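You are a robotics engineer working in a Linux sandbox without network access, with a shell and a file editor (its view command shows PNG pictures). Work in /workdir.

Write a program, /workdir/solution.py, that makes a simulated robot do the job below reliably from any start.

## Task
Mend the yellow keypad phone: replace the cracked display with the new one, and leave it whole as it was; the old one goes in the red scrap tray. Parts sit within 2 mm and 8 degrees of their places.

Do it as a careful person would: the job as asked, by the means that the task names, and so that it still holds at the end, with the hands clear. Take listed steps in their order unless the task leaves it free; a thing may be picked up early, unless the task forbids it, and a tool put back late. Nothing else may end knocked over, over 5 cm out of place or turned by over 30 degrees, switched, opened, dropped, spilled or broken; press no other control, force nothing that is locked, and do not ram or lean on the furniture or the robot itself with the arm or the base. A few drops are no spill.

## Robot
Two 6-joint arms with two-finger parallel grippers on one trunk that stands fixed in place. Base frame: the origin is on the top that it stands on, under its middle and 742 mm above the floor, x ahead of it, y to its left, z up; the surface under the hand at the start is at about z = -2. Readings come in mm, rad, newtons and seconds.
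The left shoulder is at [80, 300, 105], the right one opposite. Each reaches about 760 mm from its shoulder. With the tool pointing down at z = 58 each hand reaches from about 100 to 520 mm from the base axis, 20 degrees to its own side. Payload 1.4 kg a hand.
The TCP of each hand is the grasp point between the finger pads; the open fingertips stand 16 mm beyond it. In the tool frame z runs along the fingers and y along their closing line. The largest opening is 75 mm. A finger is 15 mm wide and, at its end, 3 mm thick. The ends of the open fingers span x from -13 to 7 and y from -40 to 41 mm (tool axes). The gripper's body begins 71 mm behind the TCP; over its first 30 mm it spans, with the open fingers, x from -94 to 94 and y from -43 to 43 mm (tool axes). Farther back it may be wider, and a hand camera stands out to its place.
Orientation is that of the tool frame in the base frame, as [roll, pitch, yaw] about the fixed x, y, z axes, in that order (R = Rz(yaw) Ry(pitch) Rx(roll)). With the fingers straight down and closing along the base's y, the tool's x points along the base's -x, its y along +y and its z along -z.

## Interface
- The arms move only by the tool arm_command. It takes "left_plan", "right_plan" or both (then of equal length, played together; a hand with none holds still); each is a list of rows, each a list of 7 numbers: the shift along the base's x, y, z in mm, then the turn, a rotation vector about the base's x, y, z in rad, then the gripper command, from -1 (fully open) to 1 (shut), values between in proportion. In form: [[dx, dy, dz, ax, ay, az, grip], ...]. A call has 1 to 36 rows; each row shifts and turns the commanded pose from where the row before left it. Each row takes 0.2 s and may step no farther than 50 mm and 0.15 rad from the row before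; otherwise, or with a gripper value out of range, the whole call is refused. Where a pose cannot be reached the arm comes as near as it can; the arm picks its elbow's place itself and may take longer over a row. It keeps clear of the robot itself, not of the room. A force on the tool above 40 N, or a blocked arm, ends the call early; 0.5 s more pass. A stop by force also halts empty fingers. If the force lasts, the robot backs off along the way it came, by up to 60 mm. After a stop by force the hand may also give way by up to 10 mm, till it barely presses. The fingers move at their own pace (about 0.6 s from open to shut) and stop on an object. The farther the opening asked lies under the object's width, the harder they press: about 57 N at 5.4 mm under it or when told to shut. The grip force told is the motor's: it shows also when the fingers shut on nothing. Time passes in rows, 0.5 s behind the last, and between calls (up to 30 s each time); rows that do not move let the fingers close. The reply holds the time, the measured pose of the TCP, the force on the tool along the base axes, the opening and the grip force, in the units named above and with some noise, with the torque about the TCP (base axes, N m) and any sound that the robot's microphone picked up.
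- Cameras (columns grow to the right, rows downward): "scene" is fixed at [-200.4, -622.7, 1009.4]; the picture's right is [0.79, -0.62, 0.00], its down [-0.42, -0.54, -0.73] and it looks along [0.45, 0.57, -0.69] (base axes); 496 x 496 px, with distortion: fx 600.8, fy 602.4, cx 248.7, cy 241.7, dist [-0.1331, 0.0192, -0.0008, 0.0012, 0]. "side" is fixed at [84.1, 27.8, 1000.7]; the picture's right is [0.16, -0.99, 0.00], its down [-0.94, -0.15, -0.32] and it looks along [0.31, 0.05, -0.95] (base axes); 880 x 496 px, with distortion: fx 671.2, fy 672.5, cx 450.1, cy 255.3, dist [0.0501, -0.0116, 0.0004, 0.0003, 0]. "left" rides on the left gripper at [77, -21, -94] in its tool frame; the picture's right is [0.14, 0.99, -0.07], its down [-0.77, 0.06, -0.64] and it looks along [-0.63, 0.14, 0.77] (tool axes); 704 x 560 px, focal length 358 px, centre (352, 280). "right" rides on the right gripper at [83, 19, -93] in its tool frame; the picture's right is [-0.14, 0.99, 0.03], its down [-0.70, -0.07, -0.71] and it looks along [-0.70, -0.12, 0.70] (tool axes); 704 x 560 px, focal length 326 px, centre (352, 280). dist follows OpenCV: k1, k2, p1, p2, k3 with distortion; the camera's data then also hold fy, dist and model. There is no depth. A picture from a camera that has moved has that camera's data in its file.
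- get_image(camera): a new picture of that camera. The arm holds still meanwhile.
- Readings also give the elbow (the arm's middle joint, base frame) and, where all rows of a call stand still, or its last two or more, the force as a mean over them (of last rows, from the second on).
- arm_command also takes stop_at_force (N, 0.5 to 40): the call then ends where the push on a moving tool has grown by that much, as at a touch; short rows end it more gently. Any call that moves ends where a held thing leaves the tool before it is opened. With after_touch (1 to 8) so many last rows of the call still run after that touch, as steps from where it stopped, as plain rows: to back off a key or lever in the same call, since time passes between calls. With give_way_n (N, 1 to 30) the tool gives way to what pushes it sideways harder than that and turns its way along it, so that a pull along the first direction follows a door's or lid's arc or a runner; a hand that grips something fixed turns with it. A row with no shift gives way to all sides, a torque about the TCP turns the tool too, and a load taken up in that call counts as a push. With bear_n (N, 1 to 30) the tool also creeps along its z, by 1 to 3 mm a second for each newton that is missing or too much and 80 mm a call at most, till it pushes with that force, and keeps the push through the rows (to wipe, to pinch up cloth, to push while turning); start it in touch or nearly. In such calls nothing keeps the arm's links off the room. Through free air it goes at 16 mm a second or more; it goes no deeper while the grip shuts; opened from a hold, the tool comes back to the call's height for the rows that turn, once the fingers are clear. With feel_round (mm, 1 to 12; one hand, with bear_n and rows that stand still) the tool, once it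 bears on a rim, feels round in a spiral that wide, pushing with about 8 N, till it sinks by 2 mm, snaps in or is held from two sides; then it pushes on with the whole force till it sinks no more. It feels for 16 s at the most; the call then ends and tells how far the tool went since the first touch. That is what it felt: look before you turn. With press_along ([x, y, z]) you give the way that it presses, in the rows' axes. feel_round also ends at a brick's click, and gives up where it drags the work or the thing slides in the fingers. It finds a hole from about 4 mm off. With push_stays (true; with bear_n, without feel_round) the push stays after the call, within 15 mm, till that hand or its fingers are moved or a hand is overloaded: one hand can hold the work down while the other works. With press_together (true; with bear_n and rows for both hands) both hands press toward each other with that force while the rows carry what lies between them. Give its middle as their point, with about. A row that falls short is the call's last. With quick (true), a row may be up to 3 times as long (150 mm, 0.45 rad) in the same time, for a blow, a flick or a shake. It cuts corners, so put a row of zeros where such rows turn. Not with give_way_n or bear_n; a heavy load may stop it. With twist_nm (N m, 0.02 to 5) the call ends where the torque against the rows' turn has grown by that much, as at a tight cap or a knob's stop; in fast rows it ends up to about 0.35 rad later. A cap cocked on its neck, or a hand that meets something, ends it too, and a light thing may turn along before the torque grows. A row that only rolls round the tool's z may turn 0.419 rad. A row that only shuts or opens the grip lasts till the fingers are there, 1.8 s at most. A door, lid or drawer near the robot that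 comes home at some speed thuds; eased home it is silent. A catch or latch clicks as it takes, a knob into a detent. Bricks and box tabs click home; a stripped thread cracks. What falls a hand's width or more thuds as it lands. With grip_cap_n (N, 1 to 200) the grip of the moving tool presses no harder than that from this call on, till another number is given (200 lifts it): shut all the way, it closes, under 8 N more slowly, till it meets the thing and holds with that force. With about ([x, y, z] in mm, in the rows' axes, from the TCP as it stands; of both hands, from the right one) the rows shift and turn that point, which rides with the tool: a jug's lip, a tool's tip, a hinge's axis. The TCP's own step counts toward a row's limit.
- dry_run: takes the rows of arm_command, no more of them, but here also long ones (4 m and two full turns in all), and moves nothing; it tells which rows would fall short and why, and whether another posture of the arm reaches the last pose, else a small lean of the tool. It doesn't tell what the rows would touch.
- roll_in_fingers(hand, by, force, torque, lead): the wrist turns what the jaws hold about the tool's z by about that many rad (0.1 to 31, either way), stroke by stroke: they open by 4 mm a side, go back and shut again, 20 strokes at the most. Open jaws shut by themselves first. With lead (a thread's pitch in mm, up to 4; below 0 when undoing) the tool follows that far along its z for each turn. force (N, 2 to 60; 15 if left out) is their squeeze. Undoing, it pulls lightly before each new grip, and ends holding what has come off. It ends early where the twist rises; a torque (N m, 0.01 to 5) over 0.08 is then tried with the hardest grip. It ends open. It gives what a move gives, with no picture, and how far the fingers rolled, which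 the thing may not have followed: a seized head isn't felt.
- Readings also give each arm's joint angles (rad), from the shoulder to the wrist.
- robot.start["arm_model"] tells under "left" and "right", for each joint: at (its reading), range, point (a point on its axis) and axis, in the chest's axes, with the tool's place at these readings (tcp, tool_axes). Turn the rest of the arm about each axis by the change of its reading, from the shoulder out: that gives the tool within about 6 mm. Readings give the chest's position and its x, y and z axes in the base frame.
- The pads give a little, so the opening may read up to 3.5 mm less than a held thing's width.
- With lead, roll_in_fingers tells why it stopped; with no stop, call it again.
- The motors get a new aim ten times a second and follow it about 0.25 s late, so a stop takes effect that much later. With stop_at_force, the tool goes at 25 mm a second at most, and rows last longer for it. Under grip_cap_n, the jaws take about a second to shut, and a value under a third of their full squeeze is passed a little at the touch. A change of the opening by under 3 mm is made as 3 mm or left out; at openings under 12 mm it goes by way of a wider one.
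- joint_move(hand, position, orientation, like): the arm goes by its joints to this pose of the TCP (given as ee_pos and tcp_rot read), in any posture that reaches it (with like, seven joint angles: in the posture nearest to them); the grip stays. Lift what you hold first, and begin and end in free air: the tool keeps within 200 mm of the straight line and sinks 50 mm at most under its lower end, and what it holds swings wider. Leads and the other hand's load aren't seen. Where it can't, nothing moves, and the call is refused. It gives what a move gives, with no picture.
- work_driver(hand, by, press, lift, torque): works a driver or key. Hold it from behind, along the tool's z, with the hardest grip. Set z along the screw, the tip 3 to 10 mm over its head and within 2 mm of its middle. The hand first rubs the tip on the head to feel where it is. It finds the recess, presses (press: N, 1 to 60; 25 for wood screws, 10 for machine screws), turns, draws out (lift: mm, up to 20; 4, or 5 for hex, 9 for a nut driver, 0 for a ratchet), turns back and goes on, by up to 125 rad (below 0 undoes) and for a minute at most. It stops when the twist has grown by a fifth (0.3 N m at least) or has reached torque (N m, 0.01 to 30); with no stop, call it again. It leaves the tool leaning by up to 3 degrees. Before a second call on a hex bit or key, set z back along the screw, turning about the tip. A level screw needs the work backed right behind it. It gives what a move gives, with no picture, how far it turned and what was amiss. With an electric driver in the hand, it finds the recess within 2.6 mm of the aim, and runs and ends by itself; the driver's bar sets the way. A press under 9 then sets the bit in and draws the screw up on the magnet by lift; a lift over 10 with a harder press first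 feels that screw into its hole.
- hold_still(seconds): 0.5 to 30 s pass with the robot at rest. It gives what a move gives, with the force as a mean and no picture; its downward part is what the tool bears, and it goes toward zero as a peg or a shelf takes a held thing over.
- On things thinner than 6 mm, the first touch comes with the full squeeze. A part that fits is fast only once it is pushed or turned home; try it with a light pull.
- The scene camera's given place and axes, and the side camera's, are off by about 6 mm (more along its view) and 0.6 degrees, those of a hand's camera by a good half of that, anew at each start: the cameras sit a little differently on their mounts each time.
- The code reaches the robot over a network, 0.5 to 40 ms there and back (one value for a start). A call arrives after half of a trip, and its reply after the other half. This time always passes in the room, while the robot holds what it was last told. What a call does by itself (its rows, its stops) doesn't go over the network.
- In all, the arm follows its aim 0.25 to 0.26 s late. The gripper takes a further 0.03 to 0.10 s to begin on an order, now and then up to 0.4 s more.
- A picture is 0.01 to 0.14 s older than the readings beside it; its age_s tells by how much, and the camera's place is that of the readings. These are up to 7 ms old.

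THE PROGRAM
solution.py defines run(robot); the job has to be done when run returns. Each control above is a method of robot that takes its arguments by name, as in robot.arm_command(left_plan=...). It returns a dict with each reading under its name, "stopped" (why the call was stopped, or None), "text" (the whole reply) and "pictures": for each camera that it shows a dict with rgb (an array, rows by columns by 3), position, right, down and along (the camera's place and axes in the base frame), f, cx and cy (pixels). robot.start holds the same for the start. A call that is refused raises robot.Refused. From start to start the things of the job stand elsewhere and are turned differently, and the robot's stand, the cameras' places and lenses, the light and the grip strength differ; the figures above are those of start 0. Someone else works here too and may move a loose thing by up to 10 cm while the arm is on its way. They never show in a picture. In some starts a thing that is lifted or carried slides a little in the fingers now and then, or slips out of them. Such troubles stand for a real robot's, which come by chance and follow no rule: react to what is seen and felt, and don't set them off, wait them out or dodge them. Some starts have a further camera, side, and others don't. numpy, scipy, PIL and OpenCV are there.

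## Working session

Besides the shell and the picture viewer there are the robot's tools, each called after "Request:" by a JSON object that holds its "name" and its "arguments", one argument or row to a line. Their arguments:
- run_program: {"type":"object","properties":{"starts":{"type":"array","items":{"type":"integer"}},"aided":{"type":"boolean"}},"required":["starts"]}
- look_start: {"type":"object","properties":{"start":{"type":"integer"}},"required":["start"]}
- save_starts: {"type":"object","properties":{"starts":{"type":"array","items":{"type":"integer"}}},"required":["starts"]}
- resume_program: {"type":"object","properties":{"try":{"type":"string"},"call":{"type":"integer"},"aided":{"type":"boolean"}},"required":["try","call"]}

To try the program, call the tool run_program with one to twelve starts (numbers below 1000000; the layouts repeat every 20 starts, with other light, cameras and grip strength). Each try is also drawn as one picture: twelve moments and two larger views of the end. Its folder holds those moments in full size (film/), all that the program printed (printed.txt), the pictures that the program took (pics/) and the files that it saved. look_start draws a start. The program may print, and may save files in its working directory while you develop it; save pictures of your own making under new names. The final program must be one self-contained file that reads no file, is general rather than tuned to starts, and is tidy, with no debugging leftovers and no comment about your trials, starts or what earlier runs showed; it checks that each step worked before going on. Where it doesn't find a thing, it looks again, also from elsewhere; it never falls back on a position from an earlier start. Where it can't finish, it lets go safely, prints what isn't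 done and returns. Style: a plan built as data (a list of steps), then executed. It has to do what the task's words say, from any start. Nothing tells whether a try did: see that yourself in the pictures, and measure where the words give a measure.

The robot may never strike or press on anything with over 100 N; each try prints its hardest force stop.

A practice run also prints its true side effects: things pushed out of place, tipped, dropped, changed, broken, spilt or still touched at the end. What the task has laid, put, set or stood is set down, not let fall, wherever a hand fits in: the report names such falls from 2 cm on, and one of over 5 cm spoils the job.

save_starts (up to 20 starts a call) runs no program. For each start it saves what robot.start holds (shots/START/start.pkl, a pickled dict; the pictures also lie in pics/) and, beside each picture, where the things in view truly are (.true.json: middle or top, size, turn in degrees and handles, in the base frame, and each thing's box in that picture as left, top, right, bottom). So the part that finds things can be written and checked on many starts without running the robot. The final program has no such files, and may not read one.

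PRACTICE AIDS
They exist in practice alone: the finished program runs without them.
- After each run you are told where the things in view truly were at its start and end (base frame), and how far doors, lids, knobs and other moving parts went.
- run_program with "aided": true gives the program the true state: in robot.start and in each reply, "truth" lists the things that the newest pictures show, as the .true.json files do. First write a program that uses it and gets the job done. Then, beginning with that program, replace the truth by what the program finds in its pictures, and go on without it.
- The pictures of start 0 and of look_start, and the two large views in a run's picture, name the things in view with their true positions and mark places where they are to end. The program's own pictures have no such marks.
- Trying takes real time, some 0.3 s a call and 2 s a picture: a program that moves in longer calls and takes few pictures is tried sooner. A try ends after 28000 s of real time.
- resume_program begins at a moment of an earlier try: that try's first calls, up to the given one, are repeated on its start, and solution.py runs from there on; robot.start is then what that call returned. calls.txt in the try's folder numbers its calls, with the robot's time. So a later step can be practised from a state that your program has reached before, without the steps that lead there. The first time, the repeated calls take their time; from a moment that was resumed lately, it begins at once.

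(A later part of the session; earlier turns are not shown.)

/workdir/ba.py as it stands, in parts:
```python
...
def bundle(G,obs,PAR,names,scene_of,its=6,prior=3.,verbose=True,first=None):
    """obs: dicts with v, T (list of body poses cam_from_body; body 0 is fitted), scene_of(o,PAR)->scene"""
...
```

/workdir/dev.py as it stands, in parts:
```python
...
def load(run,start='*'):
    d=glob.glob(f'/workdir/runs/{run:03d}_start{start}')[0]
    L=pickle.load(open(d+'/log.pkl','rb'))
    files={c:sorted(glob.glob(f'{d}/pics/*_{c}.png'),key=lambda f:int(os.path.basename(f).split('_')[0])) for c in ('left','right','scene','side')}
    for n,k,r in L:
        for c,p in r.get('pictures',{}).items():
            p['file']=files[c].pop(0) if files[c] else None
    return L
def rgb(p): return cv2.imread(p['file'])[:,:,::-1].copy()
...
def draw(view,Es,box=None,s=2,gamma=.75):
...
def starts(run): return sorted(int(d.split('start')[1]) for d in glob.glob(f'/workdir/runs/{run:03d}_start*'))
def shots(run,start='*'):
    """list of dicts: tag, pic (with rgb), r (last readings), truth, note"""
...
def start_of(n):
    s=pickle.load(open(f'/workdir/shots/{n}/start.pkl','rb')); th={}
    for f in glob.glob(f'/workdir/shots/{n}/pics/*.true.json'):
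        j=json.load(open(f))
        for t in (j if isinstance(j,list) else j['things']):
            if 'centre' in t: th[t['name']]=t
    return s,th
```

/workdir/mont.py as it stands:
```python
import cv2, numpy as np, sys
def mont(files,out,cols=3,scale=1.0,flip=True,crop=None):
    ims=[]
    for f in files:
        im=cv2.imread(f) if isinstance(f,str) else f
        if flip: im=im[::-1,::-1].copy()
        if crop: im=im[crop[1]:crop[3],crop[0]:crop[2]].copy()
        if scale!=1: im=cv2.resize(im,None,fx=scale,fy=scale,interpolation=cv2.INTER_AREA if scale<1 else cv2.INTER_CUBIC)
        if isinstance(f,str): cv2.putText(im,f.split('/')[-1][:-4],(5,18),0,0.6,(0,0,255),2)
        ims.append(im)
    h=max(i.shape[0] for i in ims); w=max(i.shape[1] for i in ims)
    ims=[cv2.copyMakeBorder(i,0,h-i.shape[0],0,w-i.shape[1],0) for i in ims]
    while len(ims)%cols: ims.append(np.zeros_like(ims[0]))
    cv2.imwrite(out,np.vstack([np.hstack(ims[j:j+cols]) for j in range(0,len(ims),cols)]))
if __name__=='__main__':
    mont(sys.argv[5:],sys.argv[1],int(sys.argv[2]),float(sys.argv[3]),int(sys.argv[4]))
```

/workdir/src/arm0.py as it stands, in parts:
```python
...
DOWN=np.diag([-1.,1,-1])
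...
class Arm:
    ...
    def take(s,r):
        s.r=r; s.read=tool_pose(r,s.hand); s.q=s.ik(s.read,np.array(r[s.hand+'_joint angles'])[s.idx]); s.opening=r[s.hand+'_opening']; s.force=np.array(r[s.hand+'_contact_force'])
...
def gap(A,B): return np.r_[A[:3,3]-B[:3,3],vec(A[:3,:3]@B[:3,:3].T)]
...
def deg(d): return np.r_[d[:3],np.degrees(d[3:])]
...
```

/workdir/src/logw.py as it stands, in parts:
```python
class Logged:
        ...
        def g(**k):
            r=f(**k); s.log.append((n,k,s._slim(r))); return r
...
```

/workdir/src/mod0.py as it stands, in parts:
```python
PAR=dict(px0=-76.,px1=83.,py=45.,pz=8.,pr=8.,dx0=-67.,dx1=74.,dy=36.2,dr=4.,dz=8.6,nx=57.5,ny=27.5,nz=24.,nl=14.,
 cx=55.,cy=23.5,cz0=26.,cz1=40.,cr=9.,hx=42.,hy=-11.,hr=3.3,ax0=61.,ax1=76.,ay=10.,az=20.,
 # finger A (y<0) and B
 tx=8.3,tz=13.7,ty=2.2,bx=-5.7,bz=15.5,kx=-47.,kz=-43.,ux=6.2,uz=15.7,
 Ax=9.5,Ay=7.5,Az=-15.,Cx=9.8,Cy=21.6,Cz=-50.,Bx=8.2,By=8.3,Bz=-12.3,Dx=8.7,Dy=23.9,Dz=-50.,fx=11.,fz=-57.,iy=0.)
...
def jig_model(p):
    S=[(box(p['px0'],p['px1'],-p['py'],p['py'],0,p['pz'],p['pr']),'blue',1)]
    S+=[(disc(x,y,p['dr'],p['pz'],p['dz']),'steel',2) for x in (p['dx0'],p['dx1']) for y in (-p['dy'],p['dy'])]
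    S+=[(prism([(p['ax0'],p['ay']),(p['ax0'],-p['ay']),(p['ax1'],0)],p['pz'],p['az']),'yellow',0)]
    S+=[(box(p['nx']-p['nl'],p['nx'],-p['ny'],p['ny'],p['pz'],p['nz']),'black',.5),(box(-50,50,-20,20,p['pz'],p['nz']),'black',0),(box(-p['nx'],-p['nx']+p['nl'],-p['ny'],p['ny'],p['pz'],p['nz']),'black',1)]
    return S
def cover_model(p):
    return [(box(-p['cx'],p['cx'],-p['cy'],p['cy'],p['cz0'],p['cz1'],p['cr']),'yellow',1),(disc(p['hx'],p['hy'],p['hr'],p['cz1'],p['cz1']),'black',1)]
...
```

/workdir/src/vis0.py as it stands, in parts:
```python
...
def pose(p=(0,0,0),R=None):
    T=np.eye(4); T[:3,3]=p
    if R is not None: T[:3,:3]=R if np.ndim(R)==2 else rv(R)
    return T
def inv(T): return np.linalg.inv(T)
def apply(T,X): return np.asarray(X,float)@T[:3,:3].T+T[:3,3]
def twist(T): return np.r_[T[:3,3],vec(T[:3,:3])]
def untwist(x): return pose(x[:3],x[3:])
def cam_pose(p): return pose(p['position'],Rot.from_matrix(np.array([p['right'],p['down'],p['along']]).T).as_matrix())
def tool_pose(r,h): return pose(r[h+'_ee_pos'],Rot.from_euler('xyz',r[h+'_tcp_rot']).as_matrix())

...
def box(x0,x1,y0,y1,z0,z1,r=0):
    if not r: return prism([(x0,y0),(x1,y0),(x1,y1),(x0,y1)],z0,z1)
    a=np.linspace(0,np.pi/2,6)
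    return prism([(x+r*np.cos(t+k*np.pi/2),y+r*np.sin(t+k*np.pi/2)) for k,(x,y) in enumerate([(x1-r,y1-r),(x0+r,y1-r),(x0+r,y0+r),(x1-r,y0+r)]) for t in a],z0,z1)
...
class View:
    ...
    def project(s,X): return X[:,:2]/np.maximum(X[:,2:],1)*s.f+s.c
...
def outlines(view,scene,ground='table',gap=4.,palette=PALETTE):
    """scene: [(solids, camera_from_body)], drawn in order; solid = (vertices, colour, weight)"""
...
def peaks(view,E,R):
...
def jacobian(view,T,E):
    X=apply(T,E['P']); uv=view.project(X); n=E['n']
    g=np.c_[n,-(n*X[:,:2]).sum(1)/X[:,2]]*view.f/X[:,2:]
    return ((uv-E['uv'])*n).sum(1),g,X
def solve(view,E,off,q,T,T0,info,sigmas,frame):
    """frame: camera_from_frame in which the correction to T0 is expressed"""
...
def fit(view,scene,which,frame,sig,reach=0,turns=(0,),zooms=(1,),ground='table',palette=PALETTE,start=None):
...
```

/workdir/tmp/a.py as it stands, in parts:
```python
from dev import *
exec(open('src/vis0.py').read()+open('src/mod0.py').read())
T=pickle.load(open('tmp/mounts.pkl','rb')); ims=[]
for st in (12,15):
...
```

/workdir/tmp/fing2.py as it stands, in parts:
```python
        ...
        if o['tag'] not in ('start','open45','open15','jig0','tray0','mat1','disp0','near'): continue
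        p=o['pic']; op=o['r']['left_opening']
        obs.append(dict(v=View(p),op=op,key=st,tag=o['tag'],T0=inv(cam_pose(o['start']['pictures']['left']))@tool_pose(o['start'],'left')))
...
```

View /workdir/tmp/m.png

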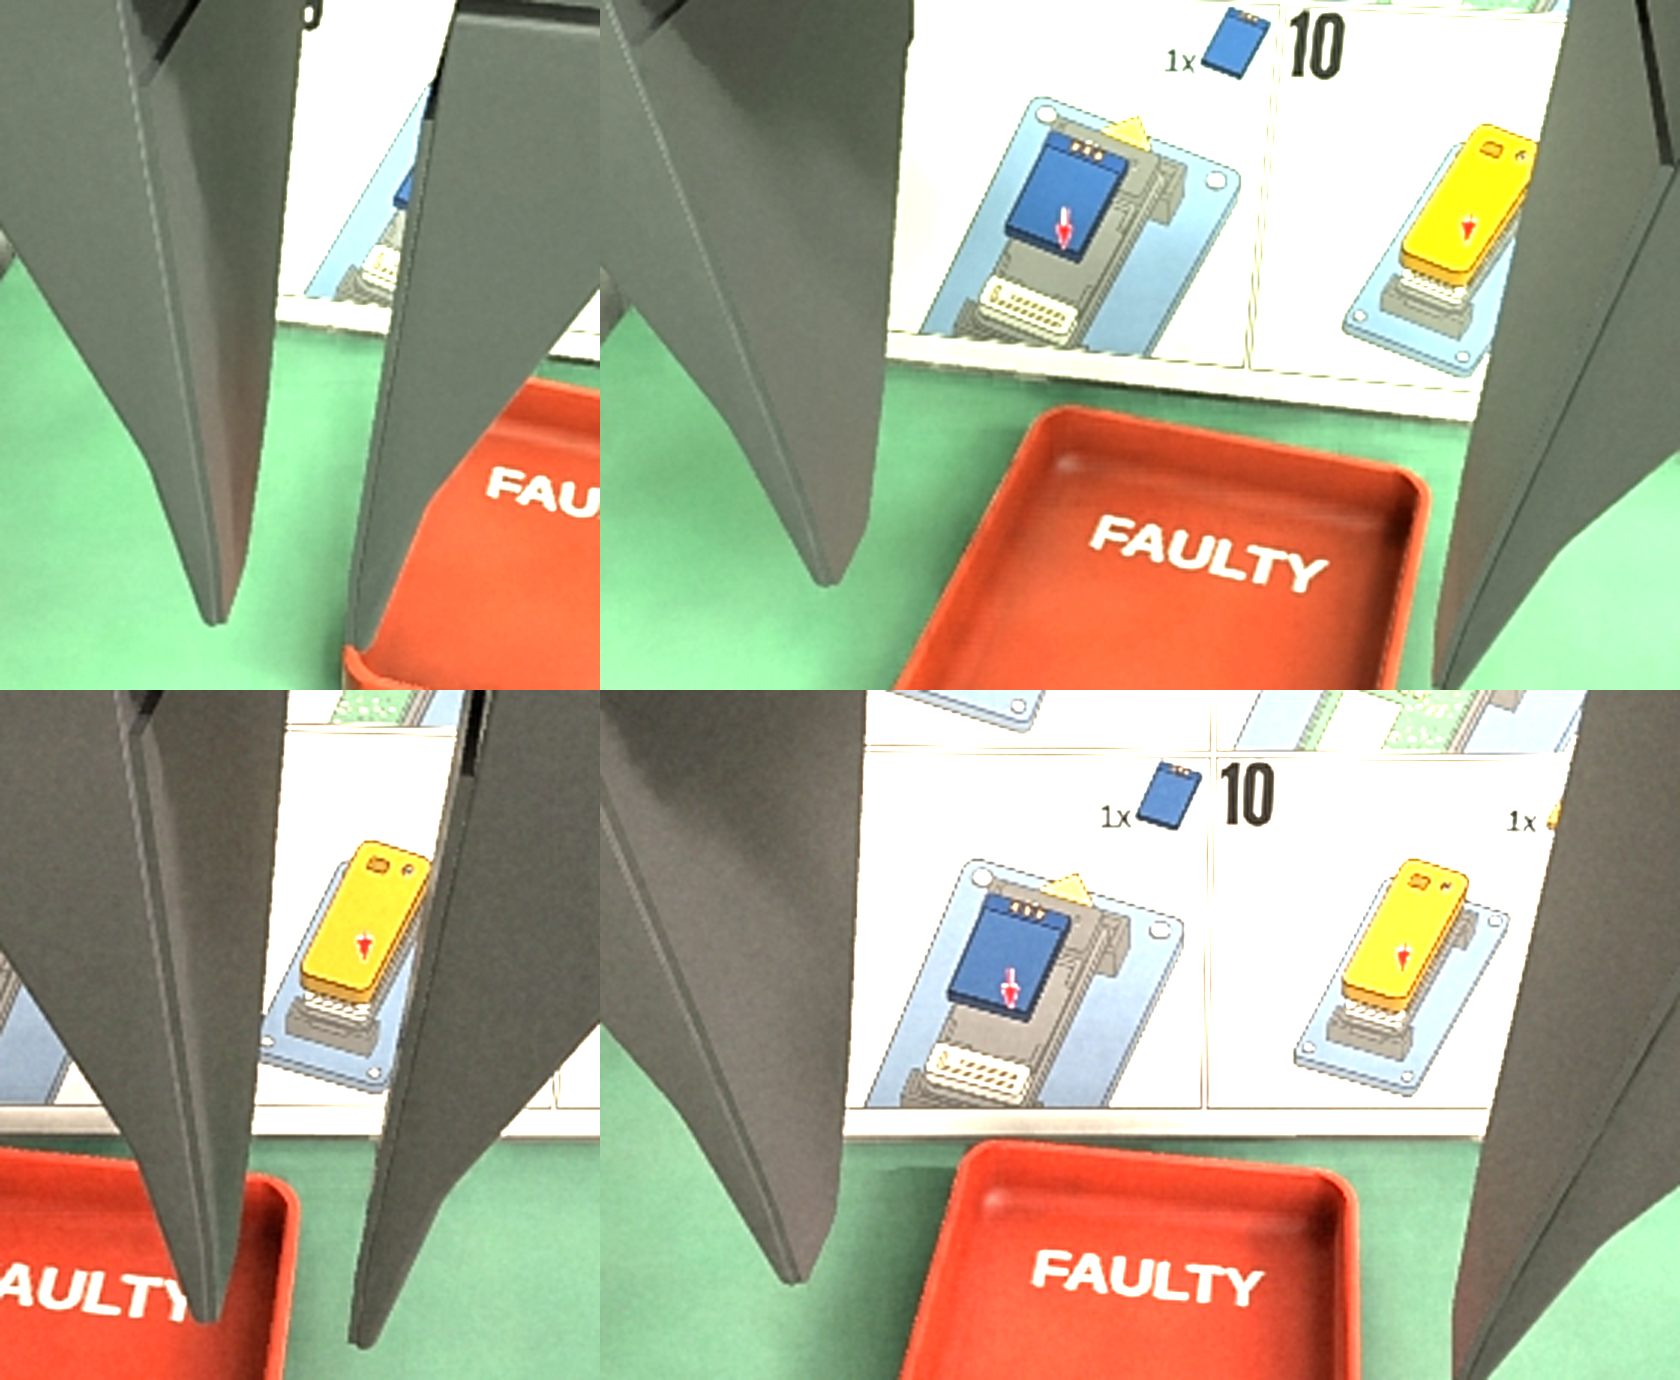

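```bash
cd /workdir && cat > tmp/fing3.py <<'EOF'
from dev import *
exec(open('src/vis0.py').read()+open('src/mod0.py').read())
F0=np.array([[(6.5,0,15.7),(6.5,2.3,15.5),(-5.7,0,15.7),(-11,0,7),(-19,0,-4),(9,0,-13),(9,7.5,-13),(9.5,23,-50),(11,0,-57),(-47,0,-43)]]*2,float)
def fm(F,op,wt=1):
    S=[]
    for V,sg in zip(F,(-1,1)):
        V=(V+(0,op/2,0))*(1,sg,1)
        top=(np.array([(16,36,-66),(16,-3,-66),(-60,-3,-60),(-60,36,-60)])+(0,op/2,0))*(1,sg,1)
        S+=[(V[:7],'finger',wt),(V[4:],'finger',wt),(np.vstack([V[7:]+(0,0,5),top]),'finger',0)]
    return S+[(box(-80,22,-60,60,-85,-62),'finger',0)]
obs=[]
for st in starts(23):
    for o in shots(23,st):
        if o['tag'] in ('grip','touch'): continue
        p=o['pic']; op=o['r']['left_opening']
        obs.append(dict(v=View(p),op=op,key=st,tag=o['tag'],T0=inv(cam_pose(o['start']['pictures']['left']))@tool_pose(o['start'],'left')))
keys=sorted({o['key'] for o in obs}); T=pickle.load(open('tmp/mounts.pkl','rb')); F=F0.copy()
for k in keys: T[k]=T[k]@pose((-.7,0,1.3))
sig=np.array([2.5,2.5,4.5,.004,.004,.004]); n=F.size
pr=np.ones(F.shape)*2; pr[:,0,2]=.02; pr[:,3:,2]=.5; pr[:,[0,2,3,4,5,8,9],1]=.5; pr[:,6,2]=2; pr=pr.ravel()
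for it in range(10):
    H=np.zeros((n+6*len(keys),)*2); b=np.zeros(len(H)); sc=[]
    for o in obs:
        M=fm(F,o['op']); t=T[o['key']]
        E,_=outlines(o['v'],[(M,t)],'bright'); off,q=peaks(o['v'],E,4); k=(q/(1+(off/2)**2)**2).argmax(1); ar=np.arange(len(k))
        E['r']=off[ar,k]; E['q']=q[ar,k]; E['at']=E['uv']+E['r'][:,None]*E['n']; o['E']=E; sc.append(np.mean((abs(E['r'])<1)&(E['q']>.3)))
        E2=dict(E,uv=E['at']); d,g,X=jacobian(o['v'],t,E2)
        V=np.vstack([m[0] for m in M]); J=np.zeros((len(d),len(H))); gb=g@t[:3,:3]
        if it==0 and o is obs[0]: dVs=[(np.vstack([m[0] for m in fm(F+np.eye(n)[a].reshape(F.shape),o['op'])])-V) for a in range(n)]
        for a,dV in enumerate(dVs): J[:,a]=(gb*(dV[E['i']]*(1-E['t'][:,None])+dV[E['j']]*E['t'][:,None])).sum(1)
        k=n+6*keys.index(o['key']); J[:,k:k+6]=np.c_[g,np.cross(X,g)]
        w=E['q']/(1+(E['r']/(3 if it<4 else 1.2))**2)**2*(.3 if o['op']>70 else 1)
        H+=J.T@(J*w[:,None]); b-=J.T@(w*d)
        if o['tag']=='start': H[k:k+6,k:k+6]+=np.diag(sig**-2)*20; b[k:k+6]-=twist(t@inv(o['T0']))/sig**2*20
    H[:n,:n]+=np.diag(pr**-2); b[:n]-=(F-F0).ravel()/pr**2
    x=np.linalg.solve(H,b); F+=x[:n].reshape(F.shape)
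    for a,k in enumerate(keys): T[k]=untwist(x[n+6*a:n+6*a+6])@T[k]
    print(it,np.mean(sc),np.min(sc))
print(np.round(F,1).tolist())
D=np.array([twist(T[o['key']]@inv(o['T0'])) for o in obs if o['tag']=='start']); print(D.mean(0),D.std(0),abs(D).max(0),D[0])
pickle.dump((F,T),open('tmp/mounts2.pkl','wb'))
for k in keys[:4]:
  print(k,[(o['op'],*[round(float(np.median((o['E']['r']*np.sign(o['E']['n'][:,0]))[(o['E']['q']>.5)&np.isin(o['E']['id'],ids)])),1) for ids in ((1,2),(4,5))]) for o in obs if o['key']==k])
def bx(o):
    c=o['v'].project(apply(T[o['key']],[[0,0,0]]))[0].astype(int); return (max(0,c[0]-150),c[1]-70,c[0]+150,c[1]+130)
mont([draw(o['v'],[o['E']],bx(o),2) for o in obs if o['tag']=='disp0'][:6],'tmp/m.png',3,1,True)
EOF
time python tmp/fing3.py
```

```text
0 0.19373732098960034 0.033112582781456956
1 0.7760870672118687 0.3724137931034483
2 0.774433498032029 0.4178082191780822
3 0.7857864417671255 0.3918918918918919
4 0.7888452547390078 0.41379310344827586
5 0.7871493432283058 0.4013605442176871
6 0.7868718647837538 0.4066666666666667
7 0.7884254195439263 0.4166666666666667
8 0.7890267422751881 0.42567567567567566
9 0.7909394204770601 0.42567567567567566
[[[6.7, -0.1, 15.7], [7.1, 2.7, 16.4], [-4.6, 0.1, 15.5], [-11.6, 0.0, 6.9], [-17.7, 0.1, -0.6], [7.3, 1.0, -12.7], [7.4, 7.7, -11.8], [7.4, 23.8, -50.0], [6.9, 3.2, -56.9], [-55.1, 2.7, -42.4]], [[6.7, 0.1, 15.7], [7.5, 2.7, 15.5], [-3.8, 0.0, 15.6], [-11.0, 0.0, 7.0], [-17.7, 0.1, 0.0], [13.1, -0.2, -12.6], [7.4, 7.4, -11.1], [7.4, 23.6, -50.0], [11.0, 0.0, -57.0], [-55.5, 2.6, -42.4]]]
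[-0.549 -0.482  1.843  0.    -0.     0.   ] [1.354 1.316 4.202 0.001 0.002 0.003] [2.337 2.164 7.897 0.002 0.003 0.005] [ 2.337 -1.945 -0.574  0.     0.003  0.005]
0 [(75.1, 0.1, -0.1), (45.1, 0.0, -0.0), (15.2, 0.0, -0.1), (75.1, 0.0, -0.0), (75.1, 0.0, -0.1), (75.1, 0.1, -0.1), (75.1, 0.0, -0.0), (16.3, -0.0, -0.1), (16.3, -0.1, -0.1), (75.1, 0.1, -0.0), (75.1, 0.1, -0.1), (74.7, -0.1, 0.2), (74.7, -0.2, 0.2), (74.7, -0.2, 0.1), (74.7, -0.2, 0.1), (74.7, -0.1, 0.2), (74.7, -0.2, 0.2), (50.0, 0.2, -0.1), (50.0, 0.1, -0.1)]
1 [(75.0, 0.0, 0.0), (45.0, 0.0, -0.0), (15.0, -0.8, 0.0), (74.6, 0.1, -0.0), (74.6, 0.0, 0.1), (74.6, 0.1, -0.0), (74.6, 0.1, -0.0), (16.0, -0.1, 0.0), (16.0, -0.2, 0.0), (74.9, 0.1, 0.0), (74.9, 0.1, 0.1), (74.6, 0.1, 0.1), (74.6, 0.0, 0.0), (74.6, 0.0, 0.1), (74.6, 0.0, 0.1), (74.6, -0.0, 0.0), (74.6, -0.0, 0.1), (49.6, -0.0, 0.0), (49.6, -0.0, 0.0)]
3 [(75.0, 0.1, -0.0), (45.1, 0.1, -0.2), (15.0, -0.1, -0.0), (74.5, -0.1, 0.1), (74.5, -0.2, 0.1), (74.5, -0.1, 0.1), (74.5, -0.1, 0.1), (16.1, 0.1, -0.1), (16.1, 0.0, -0.1), (75.0, 0.0, 0.1), (75.0, 0.0, -0.0), (75.0, 0.0, 0.0), (75.0, 0.0, -0.2), (75.0, 0.0, 0.0), (75.0, 0.1, -0.0), (75.0, 0.1, -0.0), (75.0, 0.0, -0.0), (49.9, -0.0, 0.1), (49.9, -0.1, 0.1)]
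4 [(74.9, -0.2, 0.0), (44.9, -0.1, 0.1), (14.9, -0.1, 0.2), (74.9, -0.2, 0.1), (74.9, -0.1, 0.1), (74.9, -0.1, 0.0), (74.9, -0.2, 0.0), (15.5, -0.1, 0.1), (15.5, -0.1, 0.1), (74.9, -0.1, 0.0), (74.9, -0.1, 0.0), (74.9, -0.1, -0.0), (74.9, -0.1, 0.0), (74.9, -0.1, -0.0), (74.9, -0.1, -0.0), (74.9, -0.1, -0.0), (74.9, -0.1, -0.0), (50.2, 0.4, -0.3), (50.2, 0.4, -0.3)]
real	0m7.942s
user	0m11.726s
sys	0m0.743s
```

```bash
cd /workdir && cat > tmp/a.py <<'EOF'
from dev import *
for run in (9,11,12,13,16,17,20,21):
    try: print(run,[(i,o['tag']) for i,o in enumerate(shots(run)) if o['tag']])
    except Exception as e: print(run,repr(e))
EOF
python tmp/a.py
```

```text
9 [(3, 'down'), (4, '(0, 0, 70)'), (5, '(-30, 0, 46)'), (6, '(0, 0, 46)'), (7, '(30, 0, 46)'), (8, '(60, 0, 46)'), (9, '(0, 0, 50, 1.4)'), (10, '(0, 0, 50, 0.7)'), (11, '(0, 0, 50, -0.7)'), (12, '(0, 0, 50, -1.4)'), (13, '(0, 50, 30, -1.4)'), (14, '(0, 50, 80, -1.4)'), (15, '(0, 0, 70)')]
11 [(5, 'z25'), (8, 'z27'), (11, 'z28'), (14, 'z29'), (17, 'z30'), (20, 'z31')]
12 [(1, 'g'), (2, 'up32'), (3, 'up35'), (4, 'up38'), (5, 'up41'), (6, 'up44'), (7, 'up48'), (8, 'up52'), (9, 'up58'), (10, 'up70')]
13 [(4, 'g'), (12, 'up'), (16, 'parked'), (21, 'g'), (29, 'up'), (33, 'parked')]
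16 [(5, 'down'), (6, 'parked'), (7, 'p')]
17 [(4, 'down'), (5, 'g'), (11, 'up'), (16, 'above'), (17, 'in 0 0'), (20, 'above'), (21, 'in 1 0'), (24, 'above'), (25, 'in 2 0'), (28, 'above'), (29, 'in 0 1'), (32, 'above'), (33, 'in 0 2')]
20 [(1, 'rel'), (7, 'g'), (11, 'above'), (12, 'on'), (13, 'press'), (14, 'press'), (15, 'press'), (16, 'press'), (17, 'press'), (18, 'press'), (19, 'press'), (20, 'rel'), (22, 'end')]
21 [(2, 'press'), (3, 'press'), (4, 'press'), (5, 'press'), (6, 'press'), (7, 'press'), (8, 'press'), (9, 'press'), (10, 'press'), (11, 'press'), (12, 'press'), (13, 'press'), (14, 'done'), (19, 'g'), (23, 'above'), (24, 'on'), (25, 'press'), (26, 'press'), (27, 'press'), (28, 'press'), (29, 'press'), (30, 'press'), (31, 'press'), (32, 'press'), (33, 'press'), (34, 'press'), (35, 'press'), (36, 'press'), (37, 'rel'), (42, 'g'), (46, 'above'), (47, 'on'), (48, 'press'), (49, 'press'), (50, 'press'), (51, 'press'), (52, 'press'), (53, 'press'), (54, 'press'), (55, 'press'), (56, 'press'), (57, 'press'), (58, 'press'), (59, 'press'), (60, 'rel')]
```

```bash
cd /workdir && cat > tmp/a.py <<'EOF'
from dev import *
sel={9:(5,6,9,12),13:(2,12,16,19,29,33),16:(0,5,7),17:(2,11,16),20:(4,11),21:(23,46)}
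ims=[]
for run,I in sel.items():
    S=shots(run)
    for i in I:
        im=S[i]['pic']['rgb'][::-1,::-1,::-1][150:560,160:520].copy(); im=(255*(im/255.)**.75).astype(np.uint8); cv2.putText(im,f'{run}/{i}',(5,18),0,.6,(0,0,255),2); ims.append(im)
mont(ims,'tmp/m.png',5,1,False)
EOF
python tmp/a.py
```

```text
(no output)
```

View /workdir/tmp/m.png

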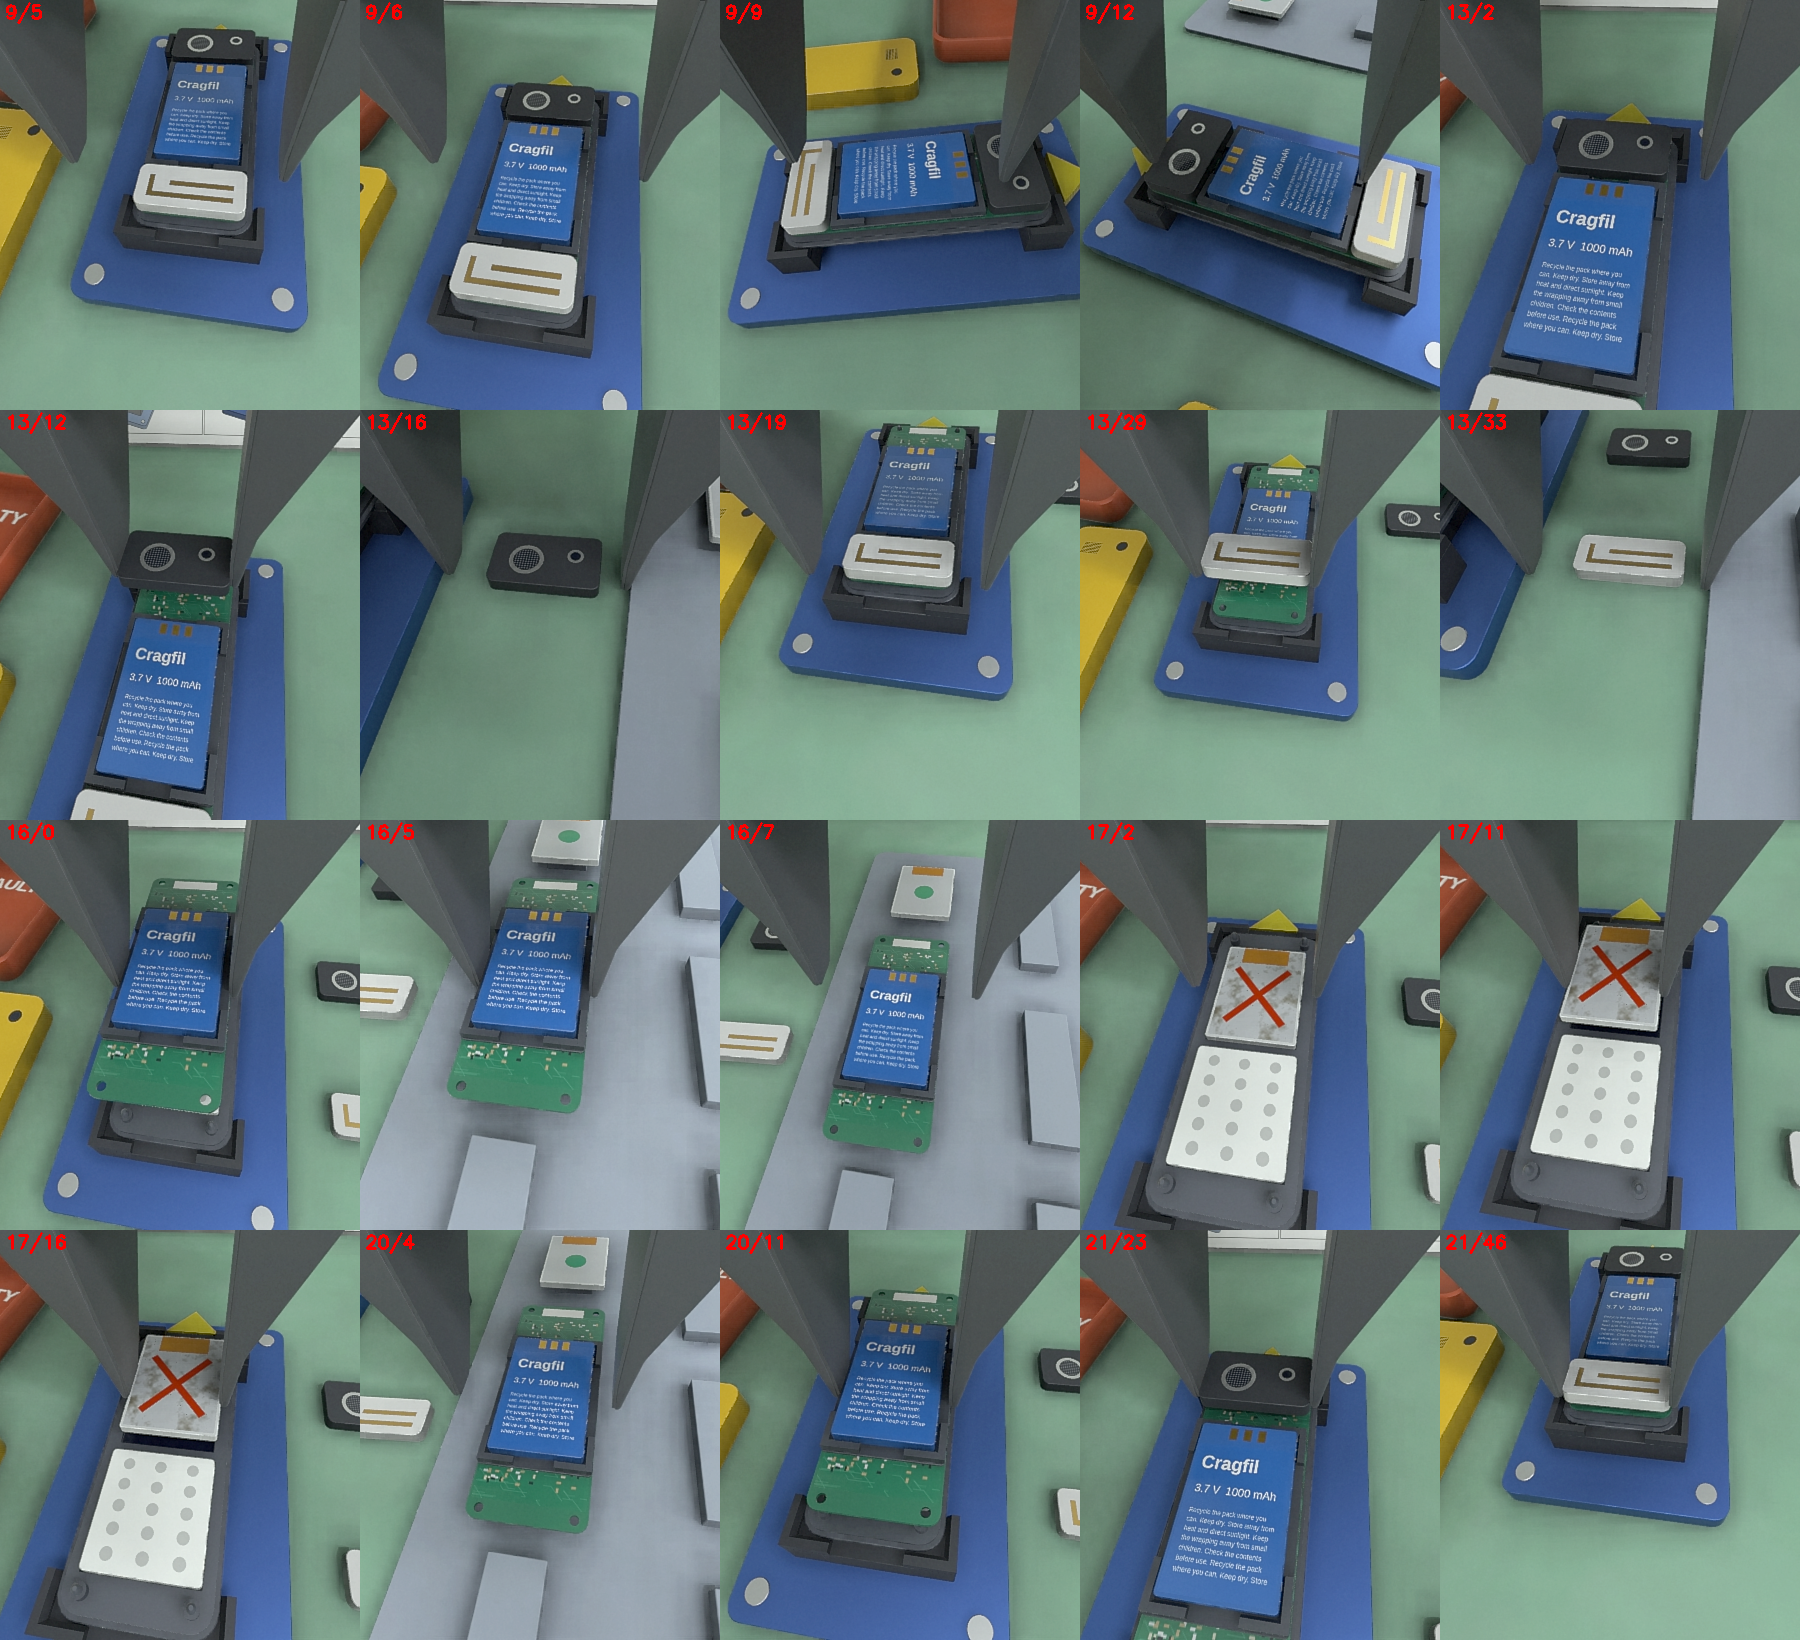

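```bash
cd /workdir && cat >> src/mod0.py <<'EOF'
FINGER=np.array([(7.0,0,15.8),(7.3,2.7,15.9),(-4.3,0,15.6),(-11.3,0,7),(-17.7,.1,-.3),(7.3,.5,-12),(7.4,7.55,-11.5),(7.4,23.7,-50),(7.4,3,-57),(-55.3,2.65,-42.4)])
def finger_model(p,op,hand='left',wt=1):
    S=[]
    for sg in (-1,1):
        V=(FINGER+(0,op/2,0))*(1,sg,1)
        top=(np.array([(16,36,-66),(16,-3,-66),(-60,-3,-60),(-60,36,-60)])+(0,op/2,0))*(1,sg,1)
        S+=[(V[:7],'finger',wt),(V[4:],'finger',wt),(np.vstack([V[7:]+(0,0,5),top]),'finger',0)]
    return S+[(box(-80,22,-60,60,-85,-62),'finger',0)]
EOF
cat > tmp/jig2.py <<'EOF'
from ba import *
exec(open('src/vis0.py').read()+open('src/mod0.py').read())
MM=pickle.load(open('tmp/mounts2.pkl','rb'))[1]; ims=[]
for st in (8,1,14,12,0,4,3,9,6,15):
    S=shots(23,st); th=start_of(st)[1]['yellow phone cover']; k=th['size'][1]/110
    TJ=pose((*th['centre'][:2],th['foot_top_z'][1]-39.8*k),(0,0,np.radians(th['yaw']+90))); obs=[]
    for o in S:
        if o['tag'] in ('jig0','jig1','jig2','jig3','near','low','end0','mat0'):
            T=inv(cam_pose(o['pic']))@TJ; T[:3,3]/=k
            obs.append(dict(v=View(o['pic']),T=T,op=o['r']['left_opening'],tag=o['tag']))
    sc=lambda o,P:[(jig_model(P)+cover_model(P),o['T']),(finger_model(P,o['op'],wt=0),MM[st])]
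    P=dict(PAR); print(st,round(k,3))
    bundle(globals(),obs,P,'px0 px1 py pz dx0 dx1 dy dr dz nx ny nz cy cz0 cz1 hx hy'.split(),sc,7,verbose=False,first=dict(reach=70,turns=(-.06,-.03,0,.03,.06),zooms=(.96,1,1.04,1.08)))
    print([round(o['q'],2) for o in obs]); ims+=[draw(o['v'],[o['E']],s=1.6) for o in obs if o['tag']=='end0']
mont(ims,'tmp/m.png',5,1,True)
EOF
time python tmp/jig2.py | grep -v ^sd | sed 's/np.float64//g'
```

```text
8 0.927
px0=-79.87, px1=79.18, py=45.24, pz=9.81, dx0=-70.93, dx1=70.83, dy=36.48, dr=3.96, dz=10.67, nx=59.26, ny=27.74, nz=27.06, cy=23.67, cz0=25.23, cz1=39.42, hx=42.05, hy=-10.93
[(0.99), (0.98), (0.98), (0.99), (1.0), (1.0), (1.0), (0.99), (1.0), (1.0)]
1 0.955
px0=-79.93, px1=79.42, py=45.35, pz=9.93, dx0=-71.01, dx1=71.14, dy=36.57, dr=3.88, dz=10.89, nx=59.36, ny=27.81, nz=27.55, cy=23.56, cz0=25.42, cz1=39.75, hx=42.12, hy=-10.95
[(0.99), (0.99), (0.99), (0.99), (0.99), (1.0), (0.99), (0.99), (1.0), (1.0)]
14 0.955
px0=-79.76, px1=79.37, py=45.27, pz=10.33, dx0=-71.06, dx1=71.06, dy=36.59, dr=3.87, dz=11.08, nx=59.44, ny=27.88, nz=27.79, cy=23.57, cz0=25.71, cz1=39.99, hx=42.18, hy=-10.97
[(0.99), (1.0), (0.98), (1.0), (0.99), (1.0), (1.0), (1.0), (1.0), (1.0)]
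12 0.973
px0=-79.97, px1=79.31, py=45.31, pz=10.08, dx0=-71.05, dx1=71.10, dy=36.56, dr=3.89, dz=10.84, nx=59.43, ny=27.86, nz=27.41, cy=23.58, cz0=25.47, cz1=39.70, hx=42.16, hy=-10.97
[(0.99), (0.99), (0.99), (1.0), (1.0), (1.0), (1.0), (1.0), (1.0), (1.0)]
0 0.991
px0=-79.94, px1=79.42, py=45.33, pz=9.94, dx0=-71.01, dx1=71.13, dy=36.55, dr=3.89, dz=10.79, nx=59.36, ny=27.82, nz=27.56, cy=23.55, cz0=25.47, cz1=39.69, hx=42.19, hy=-10.94
[(0.99), (0.99), (1.0), (1.0), (1.0), (1.0), (1.0), (0.99), (0.99), (1.0)]
4 1.009
px0=-79.91, px1=79.33, py=45.26, pz=10.19, dx0=-71.06, dx1=71.05, dy=36.55, dr=3.92, dz=10.96, nx=59.37, ny=27.82, nz=27.67, cy=23.57, cz0=25.68, cz1=39.88, hx=42.12, hy=-10.96
[(0.99), (0.98), (0.98), (1.0), (1.0), (1.0), (1.0), (1.0), (1.0), (0.99)]
3 1.018
px0=-79.89, px1=79.61, py=45.28, pz=10.35, dx0=-71.02, dx1=71.37, dy=36.59, dr=3.90, dz=10.96, nx=59.38, ny=27.84, nz=27.97, cy=23.55, cz0=25.91, cz1=40.17, hx=42.16, hy=-10.95
[(0.99), (0.99), (0.88), (0.97), (0.98), (0.98), (0.98), (0.97), (0.97), (0.97)]
9 1.027
px0=-79.90, px1=79.46, py=45.28, pz=10.00, dx0=-71.02, dx1=71.18, dy=36.58, dr=3.95, dz=10.67, nx=59.37, ny=27.80, nz=27.60, cy=23.56, cz0=25.60, cz1=39.73, hx=42.15, hy=-10.92
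[(0.99), (0.99), (1.0), (1.0), (1.0), (1.0), (1.0), (1.0), (0.99), (1.0)]
6 1.064
px0=-79.94, px1=79.48, py=45.31, pz=9.70, dx0=-70.98, dx1=71.07, dy=36.55, dr=3.94, dz=10.65, nx=59.32, ny=27.78, nz=27.26, cy=23.59, cz0=25.22, cz1=39.53, hx=42.07, hy=-10.93
[(0.99), (0.99), (0.99), (1.0), (0.99), (0.99), (1.0), (0.98), (1.0), (1.0)]
15 1.064
px0=-79.89, px1=79.37, py=45.23, pz=10.35, dx0=-71.02, dx1=71.20, dy=36.59, dr=3.90, dz=10.96, nx=59.40, ny=27.87, nz=27.76, cy=23.54, cz0=25.99, cz1=40.00, hx=42.17, hy=-10.98
[(0.98), (0.95), (0.87), (0.99), (0.99), (0.99), (0.99), (0.98), (0.98), (0.97)]
real	0m17.884s
user	0m17.847s
sys	0m0.178s
```

```bash
cd /workdir && cat >> src/mod0.py <<'EOF'
PAR.update(px0=-79.9,px1=79.4,py=45.3,pz=10.05,dx0=-71.0,dx1=71.1,dy=36.55,dr=3.9,dz=10.85,nx=59.37,ny=27.82,nz=27.6,cy=23.57,cz0=25.6,cz1=39.8,hx=42.15,hy=-10.95)
EOF
cat > tmp/jig3.py <<'EOF'
from ba import *
exec(open('src/vis0.py').read()+open('src/mod0.py').read()+open('src/arm0.py').read())
MM=pickle.load(open('tmp/mounts2.pkl','rb'))[1]; out={}
class R_: pass
for st in (8,1,14,12,0,4,3,9,6,15):
    S=shots(23,st); th=start_of(st)[1]['yellow phone cover']; k0=th['size'][1]/110; M=MM[st]
    rb=R_(); rb.start=S[0]['start']; a=Arm(rb,'left')
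    TJ=pose((*th['centre'][:2],th['foot_top_z'][1]-39.8*k0),(0,0,np.radians(th['yaw']+90))); obs=[]
    for o in S:
        if o['tag'] in ('jig0','jig1','jig2','jig3','near','low','end0','end1','mat0','mat1','touch','grip'):
            T=inv(cam_pose(o['pic']))@TJ; T[:3,3]/=k0; v=View(o['pic'])
            sc=[(jig_model(PAR)+cover_model(PAR),T),(finger_model(PAR,o['r']['left_opening'],wt=0),M)]
            t,q,E=fit(v,sc,0,M,[30,30,30,.1,.1,.1],reach=70,turns=(-.06,-.03,0,.03,.06),zooms=(.96,1,1.04,1.08))
            t,q,E=fit(v,sc,0,M,[30,30,30,.1,.1,.1],start=t); a.take(o['r'])
            obs.append(dict(T=t,q=q,tag=o['tag'],read=a.read,qj=a.q,op=o['r']['left_opening']))
    o=[o for o in obs if o['tag']=='touch'][0]; C=inv(o['T'])
    tips=np.array([(x,y,z) for x,z in ((7,15.8),(-4.3,15.6)) for y in (-9,9)])
    k=np.max(-(apply(M,tips)@C[2,:3])/(C[2,3]-39.8))
    g=[o for o in obs if o['tag']=='grip'][0]
    for o in obs: o['T'][:3,3]*=k; o['tool']=TJ@inv(o['T'])@M
    print(st,'k truth %.4f touch %.4f'%(k0,k),'width-open %.2f'%(47.14*k-g['op']),'grip pose',deg(gap(inv(g['T'])@M@pose((0,0,15.7)),pose(R=DOWN))))
    out[st]=(obs,TJ,k,rb.start)
pickle.dump(out,open('tmp/jig3.pkl','wb'))
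for st in (8,3,15):
    for o in out[st][0]: print(st,o['tag'],round(o['q'],2),deg(gap(o['tool'],o['read'])))
EOF
time python tmp/jig3.py
```

```text
8 k truth 0.9273 touch 0.9186 width-open 0.10 grip pose [ 0.49  0.16 25.7   0.2  -1.   -1.34]
1 k truth 0.9545 touch 0.9509 width-open 0.22 grip pose [ 0.85  0.26 25.92  1.35 -1.76  1.61]
14 k truth 0.9545 touch 0.9460 width-open 0.10 grip pose [ 0.91  0.06 27.18  0.29 -0.95  0.61]
12 k truth 0.9727 touch 0.9633 width-open -1.39 grip pose [ 1.2   0.38 27.88  1.32  2.37 -5.19]
0 k truth 0.9909 touch 0.9913 width-open 0.13 grip pose [ 0.23 -0.07 29.04 -1.05 -2.88 -2.8 ]
4 k truth 1.0091 touch 1.0019 width-open 0.33 grip pose [-1.    0.08 28.17  0.06  0.99 -0.07]
3 k truth 1.0182 touch 1.0140 width-open -0.30 grip pose [ 0.95  0.18 27.45 -0.41  1.69 -2.66]
9 k truth 1.0273 touch 1.0167 width-open 0.23 grip pose [-0.13  0.26 29.    0.75  1.    0.82]
6 k truth 1.0636 touch 1.0559 width-open -0.13 grip pose [10.11  0.52 27.1   3.08  0.39  1.61]
15 k truth 1.0636 touch 1.0606 width-open -1.70 grip pose [-0.86  0.34 30.98  0.04  1.86 -6.24]
8 jig0 0.97 [ 1.79  2.31 -2.23  0.87 -0.92 -1.36]
8 jig1 0.98 [ 0.28  1.29 -2.06  0.88 -0.94 -1.74]
8 jig2 0.97 [ 2.98  1.06 -1.52  0.75 -0.99 -1.12]
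8 jig3 1.0 [ 1.12  0.88 -0.75  1.   -0.92 -1.59]
8 near 1.0 [ 2.11  2.   -1.61  0.87 -1.17 -1.49]
8 near 0.99 [ 2.3   1.9  -1.68  0.82 -1.12 -1.52]
8 touch 0.99 [ 2.25  2.28 -0.78  0.69 -1.15 -1.42]
8 near 1.0 [ 2.4   2.21 -1.43  0.94 -1.06 -1.39]
8 low 0.99 [ 2.31  2.18 -1.08  0.86 -1.13 -1.47]
8 grip 1.0 [ 2.48  1.56 -1.11  0.82 -1.12 -1.53]
8 end0 1.0 [ 2.71  1.83 -1.88  0.75 -1.31 -1.56]
8 end1 0.99 [ 1.93  1.77 -1.29  0.86 -0.96 -1.41]
8 mat0 0.99 [ 3.61  2.5  -1.64  0.34 -1.47 -1.25]
8 mat1 0.99 [ 4.28  2.22 -3.71  1.17 -1.13 -1.28]
3 jig0 0.99 [ 2.11  2.07 -1.29  0.48  1.1  -2.88]
3 jig1 0.99 [ 1.8   1.68 -0.91  0.25  1.05 -3.05]
3 jig2 0.88 [ 4.06  3.57 -1.51  0.69  1.01 -2.46]
3 jig3 0.97 [ 0.98  2.12 -2.67  0.93  1.31 -3.1 ]
3 near 0.98 [ 2.74  3.21 -1.52  0.28  1.2  -2.76]
3 near 0.98 [ 2.81  2.84 -1.33  0.31  1.   -2.86]
3 touch 0.98 [ 2.58  3.49 -0.36  0.27  1.11 -2.84]
3 near 0.98 [ 2.68  2.6  -1.31  0.3   1.08 -2.84]
3 low 0.96 [ 2.15  3.3  -0.96  0.3   1.18 -2.87]
3 grip 0.99 [ 2.54  2.54 -1.08  0.06  1.05 -2.79]
3 end0 0.98 [ 2.95  3.38 -1.22  0.31  0.95 -2.83]
3 end1 1.0 [ 2.8   2.71 -1.31  0.21  1.17 -2.72]
3 mat0 0.96 [ 2.92  5.08 -3.58  1.66  1.   -3.07]
3 mat1 0.91 [ 6.08  6.24 -4.73  1.37  0.75 -2.57]
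15 jig0 0.98 [ 4.14  2.94 -1.67 -0.04  0.99 -6.36]
15 jig1 0.95 [-0.16  0.85 -0.99 -0.29  1.35 -6.55]
15 jig2 0.88 [ 5.4   2.2  -0.33  0.26  1.01 -5.95]
15 jig3 0.99 [ 1.27  1.8  -1.31  1.58  1.6  -6.51]
15 near 0.99 [ 2.67  2.92 -0.48  0.29  1.01 -6.28]
15 near 0.99 [ 2.62  3.07 -0.34  0.33  1.04 -6.32]
15 touch 0.99 [ 2.24  3.23  0.51  0.31  1.02 -6.26]
15 near 0.99 [ 2.49  3.05 -0.36  0.22  1.05 -6.22]
15 low 0.97 [ 2.42  3.11 -0.22  0.23  1.08 -6.19]
15 grip 1.0 [ 2.11  2.26 -0.26  0.26  1.07 -6.35]
15 end0 0.97 [ 3.09  3.3  -0.35  0.32  0.87 -6.33]
15 end1 1.0 [ 1.91  2.3  -0.53  0.24  1.16 -6.28]
15 mat0 0.97 [ 5.3   5.59 -1.77  0.91  0.99 -6.18]
15 mat1 1.0 [ 6.03  6.71 -1.69  1.08  0.65 -6.15]
real	0m11.245s
user	0m11.306s
sys	0m0.140s
```

```bash
cd /workdir && cat > tmp/a.py <<'EOF'
from dev import *
exec(open('src/vis0.py').read()+open('src/mod0.py').read())
M=pickle.load(open('tmp/mounts2.pkl','rb'))[1][0]; ims=[]
for run,i,z in ((9,6,38),(13,36,31.5),(17,1,30.2)):
    o=shots(run)[i]; v=View(o['pic']); n=o['note']
    T=n['M']@inv(n['tool']) if 'tool' in n else inv(cam_pose(o['pic']))@pose((360,244,-2),(0,0,np.radians(4)))
    sc=[(jig_model(PAR)+[(box(-53,53,-22,22,25,38),'black',0)],T),(finger_model(PAR,o['r']['left_opening'],wt=0),M)]
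    T,q,E=fit(v,sc,0,M,[30,30,30,.1,.1,.1],reach=50,turns=(-.06,-.03,0,.03,.06),zooms=(.96,1,1.04)); print(q)
    s=12; x,y=np.meshgrid(np.arange(-60,60,1/s),np.arange(25,-25,-1/s))
    uv=v.project(apply(T,np.c_[x.ravel(),y.ravel(),np.full(x.size,z)])).reshape(*x.shape,2).astype(np.float32)
    im=cv2.remap(v.rgb[:,:,::-1],uv[...,0],uv[...,1],cv2.INTER_CUBIC); im=(255*(im/255.)**.7).astype(np.uint8)
    for a in range(-60,60,5):
        cv2.putText(im,str(a),((a+60)*s-10,12),0,.45,(0,0,255))
        for b in range(-20,25,5): cv2.drawMarker(im,((a+60)*s,(25-b)*s),(0,0,255),0,5); cv2.putText(im,str(b),(0,(25-b)*s+4),0,.45,(0,0,255))
    ims.append(im)
cv2.imwrite('tmp/m.png',np.vstack(ims))
EOF
python tmp/a.py
```

```text
0.9885877318116976
0.9883551673944687
0.9875311720698254
```

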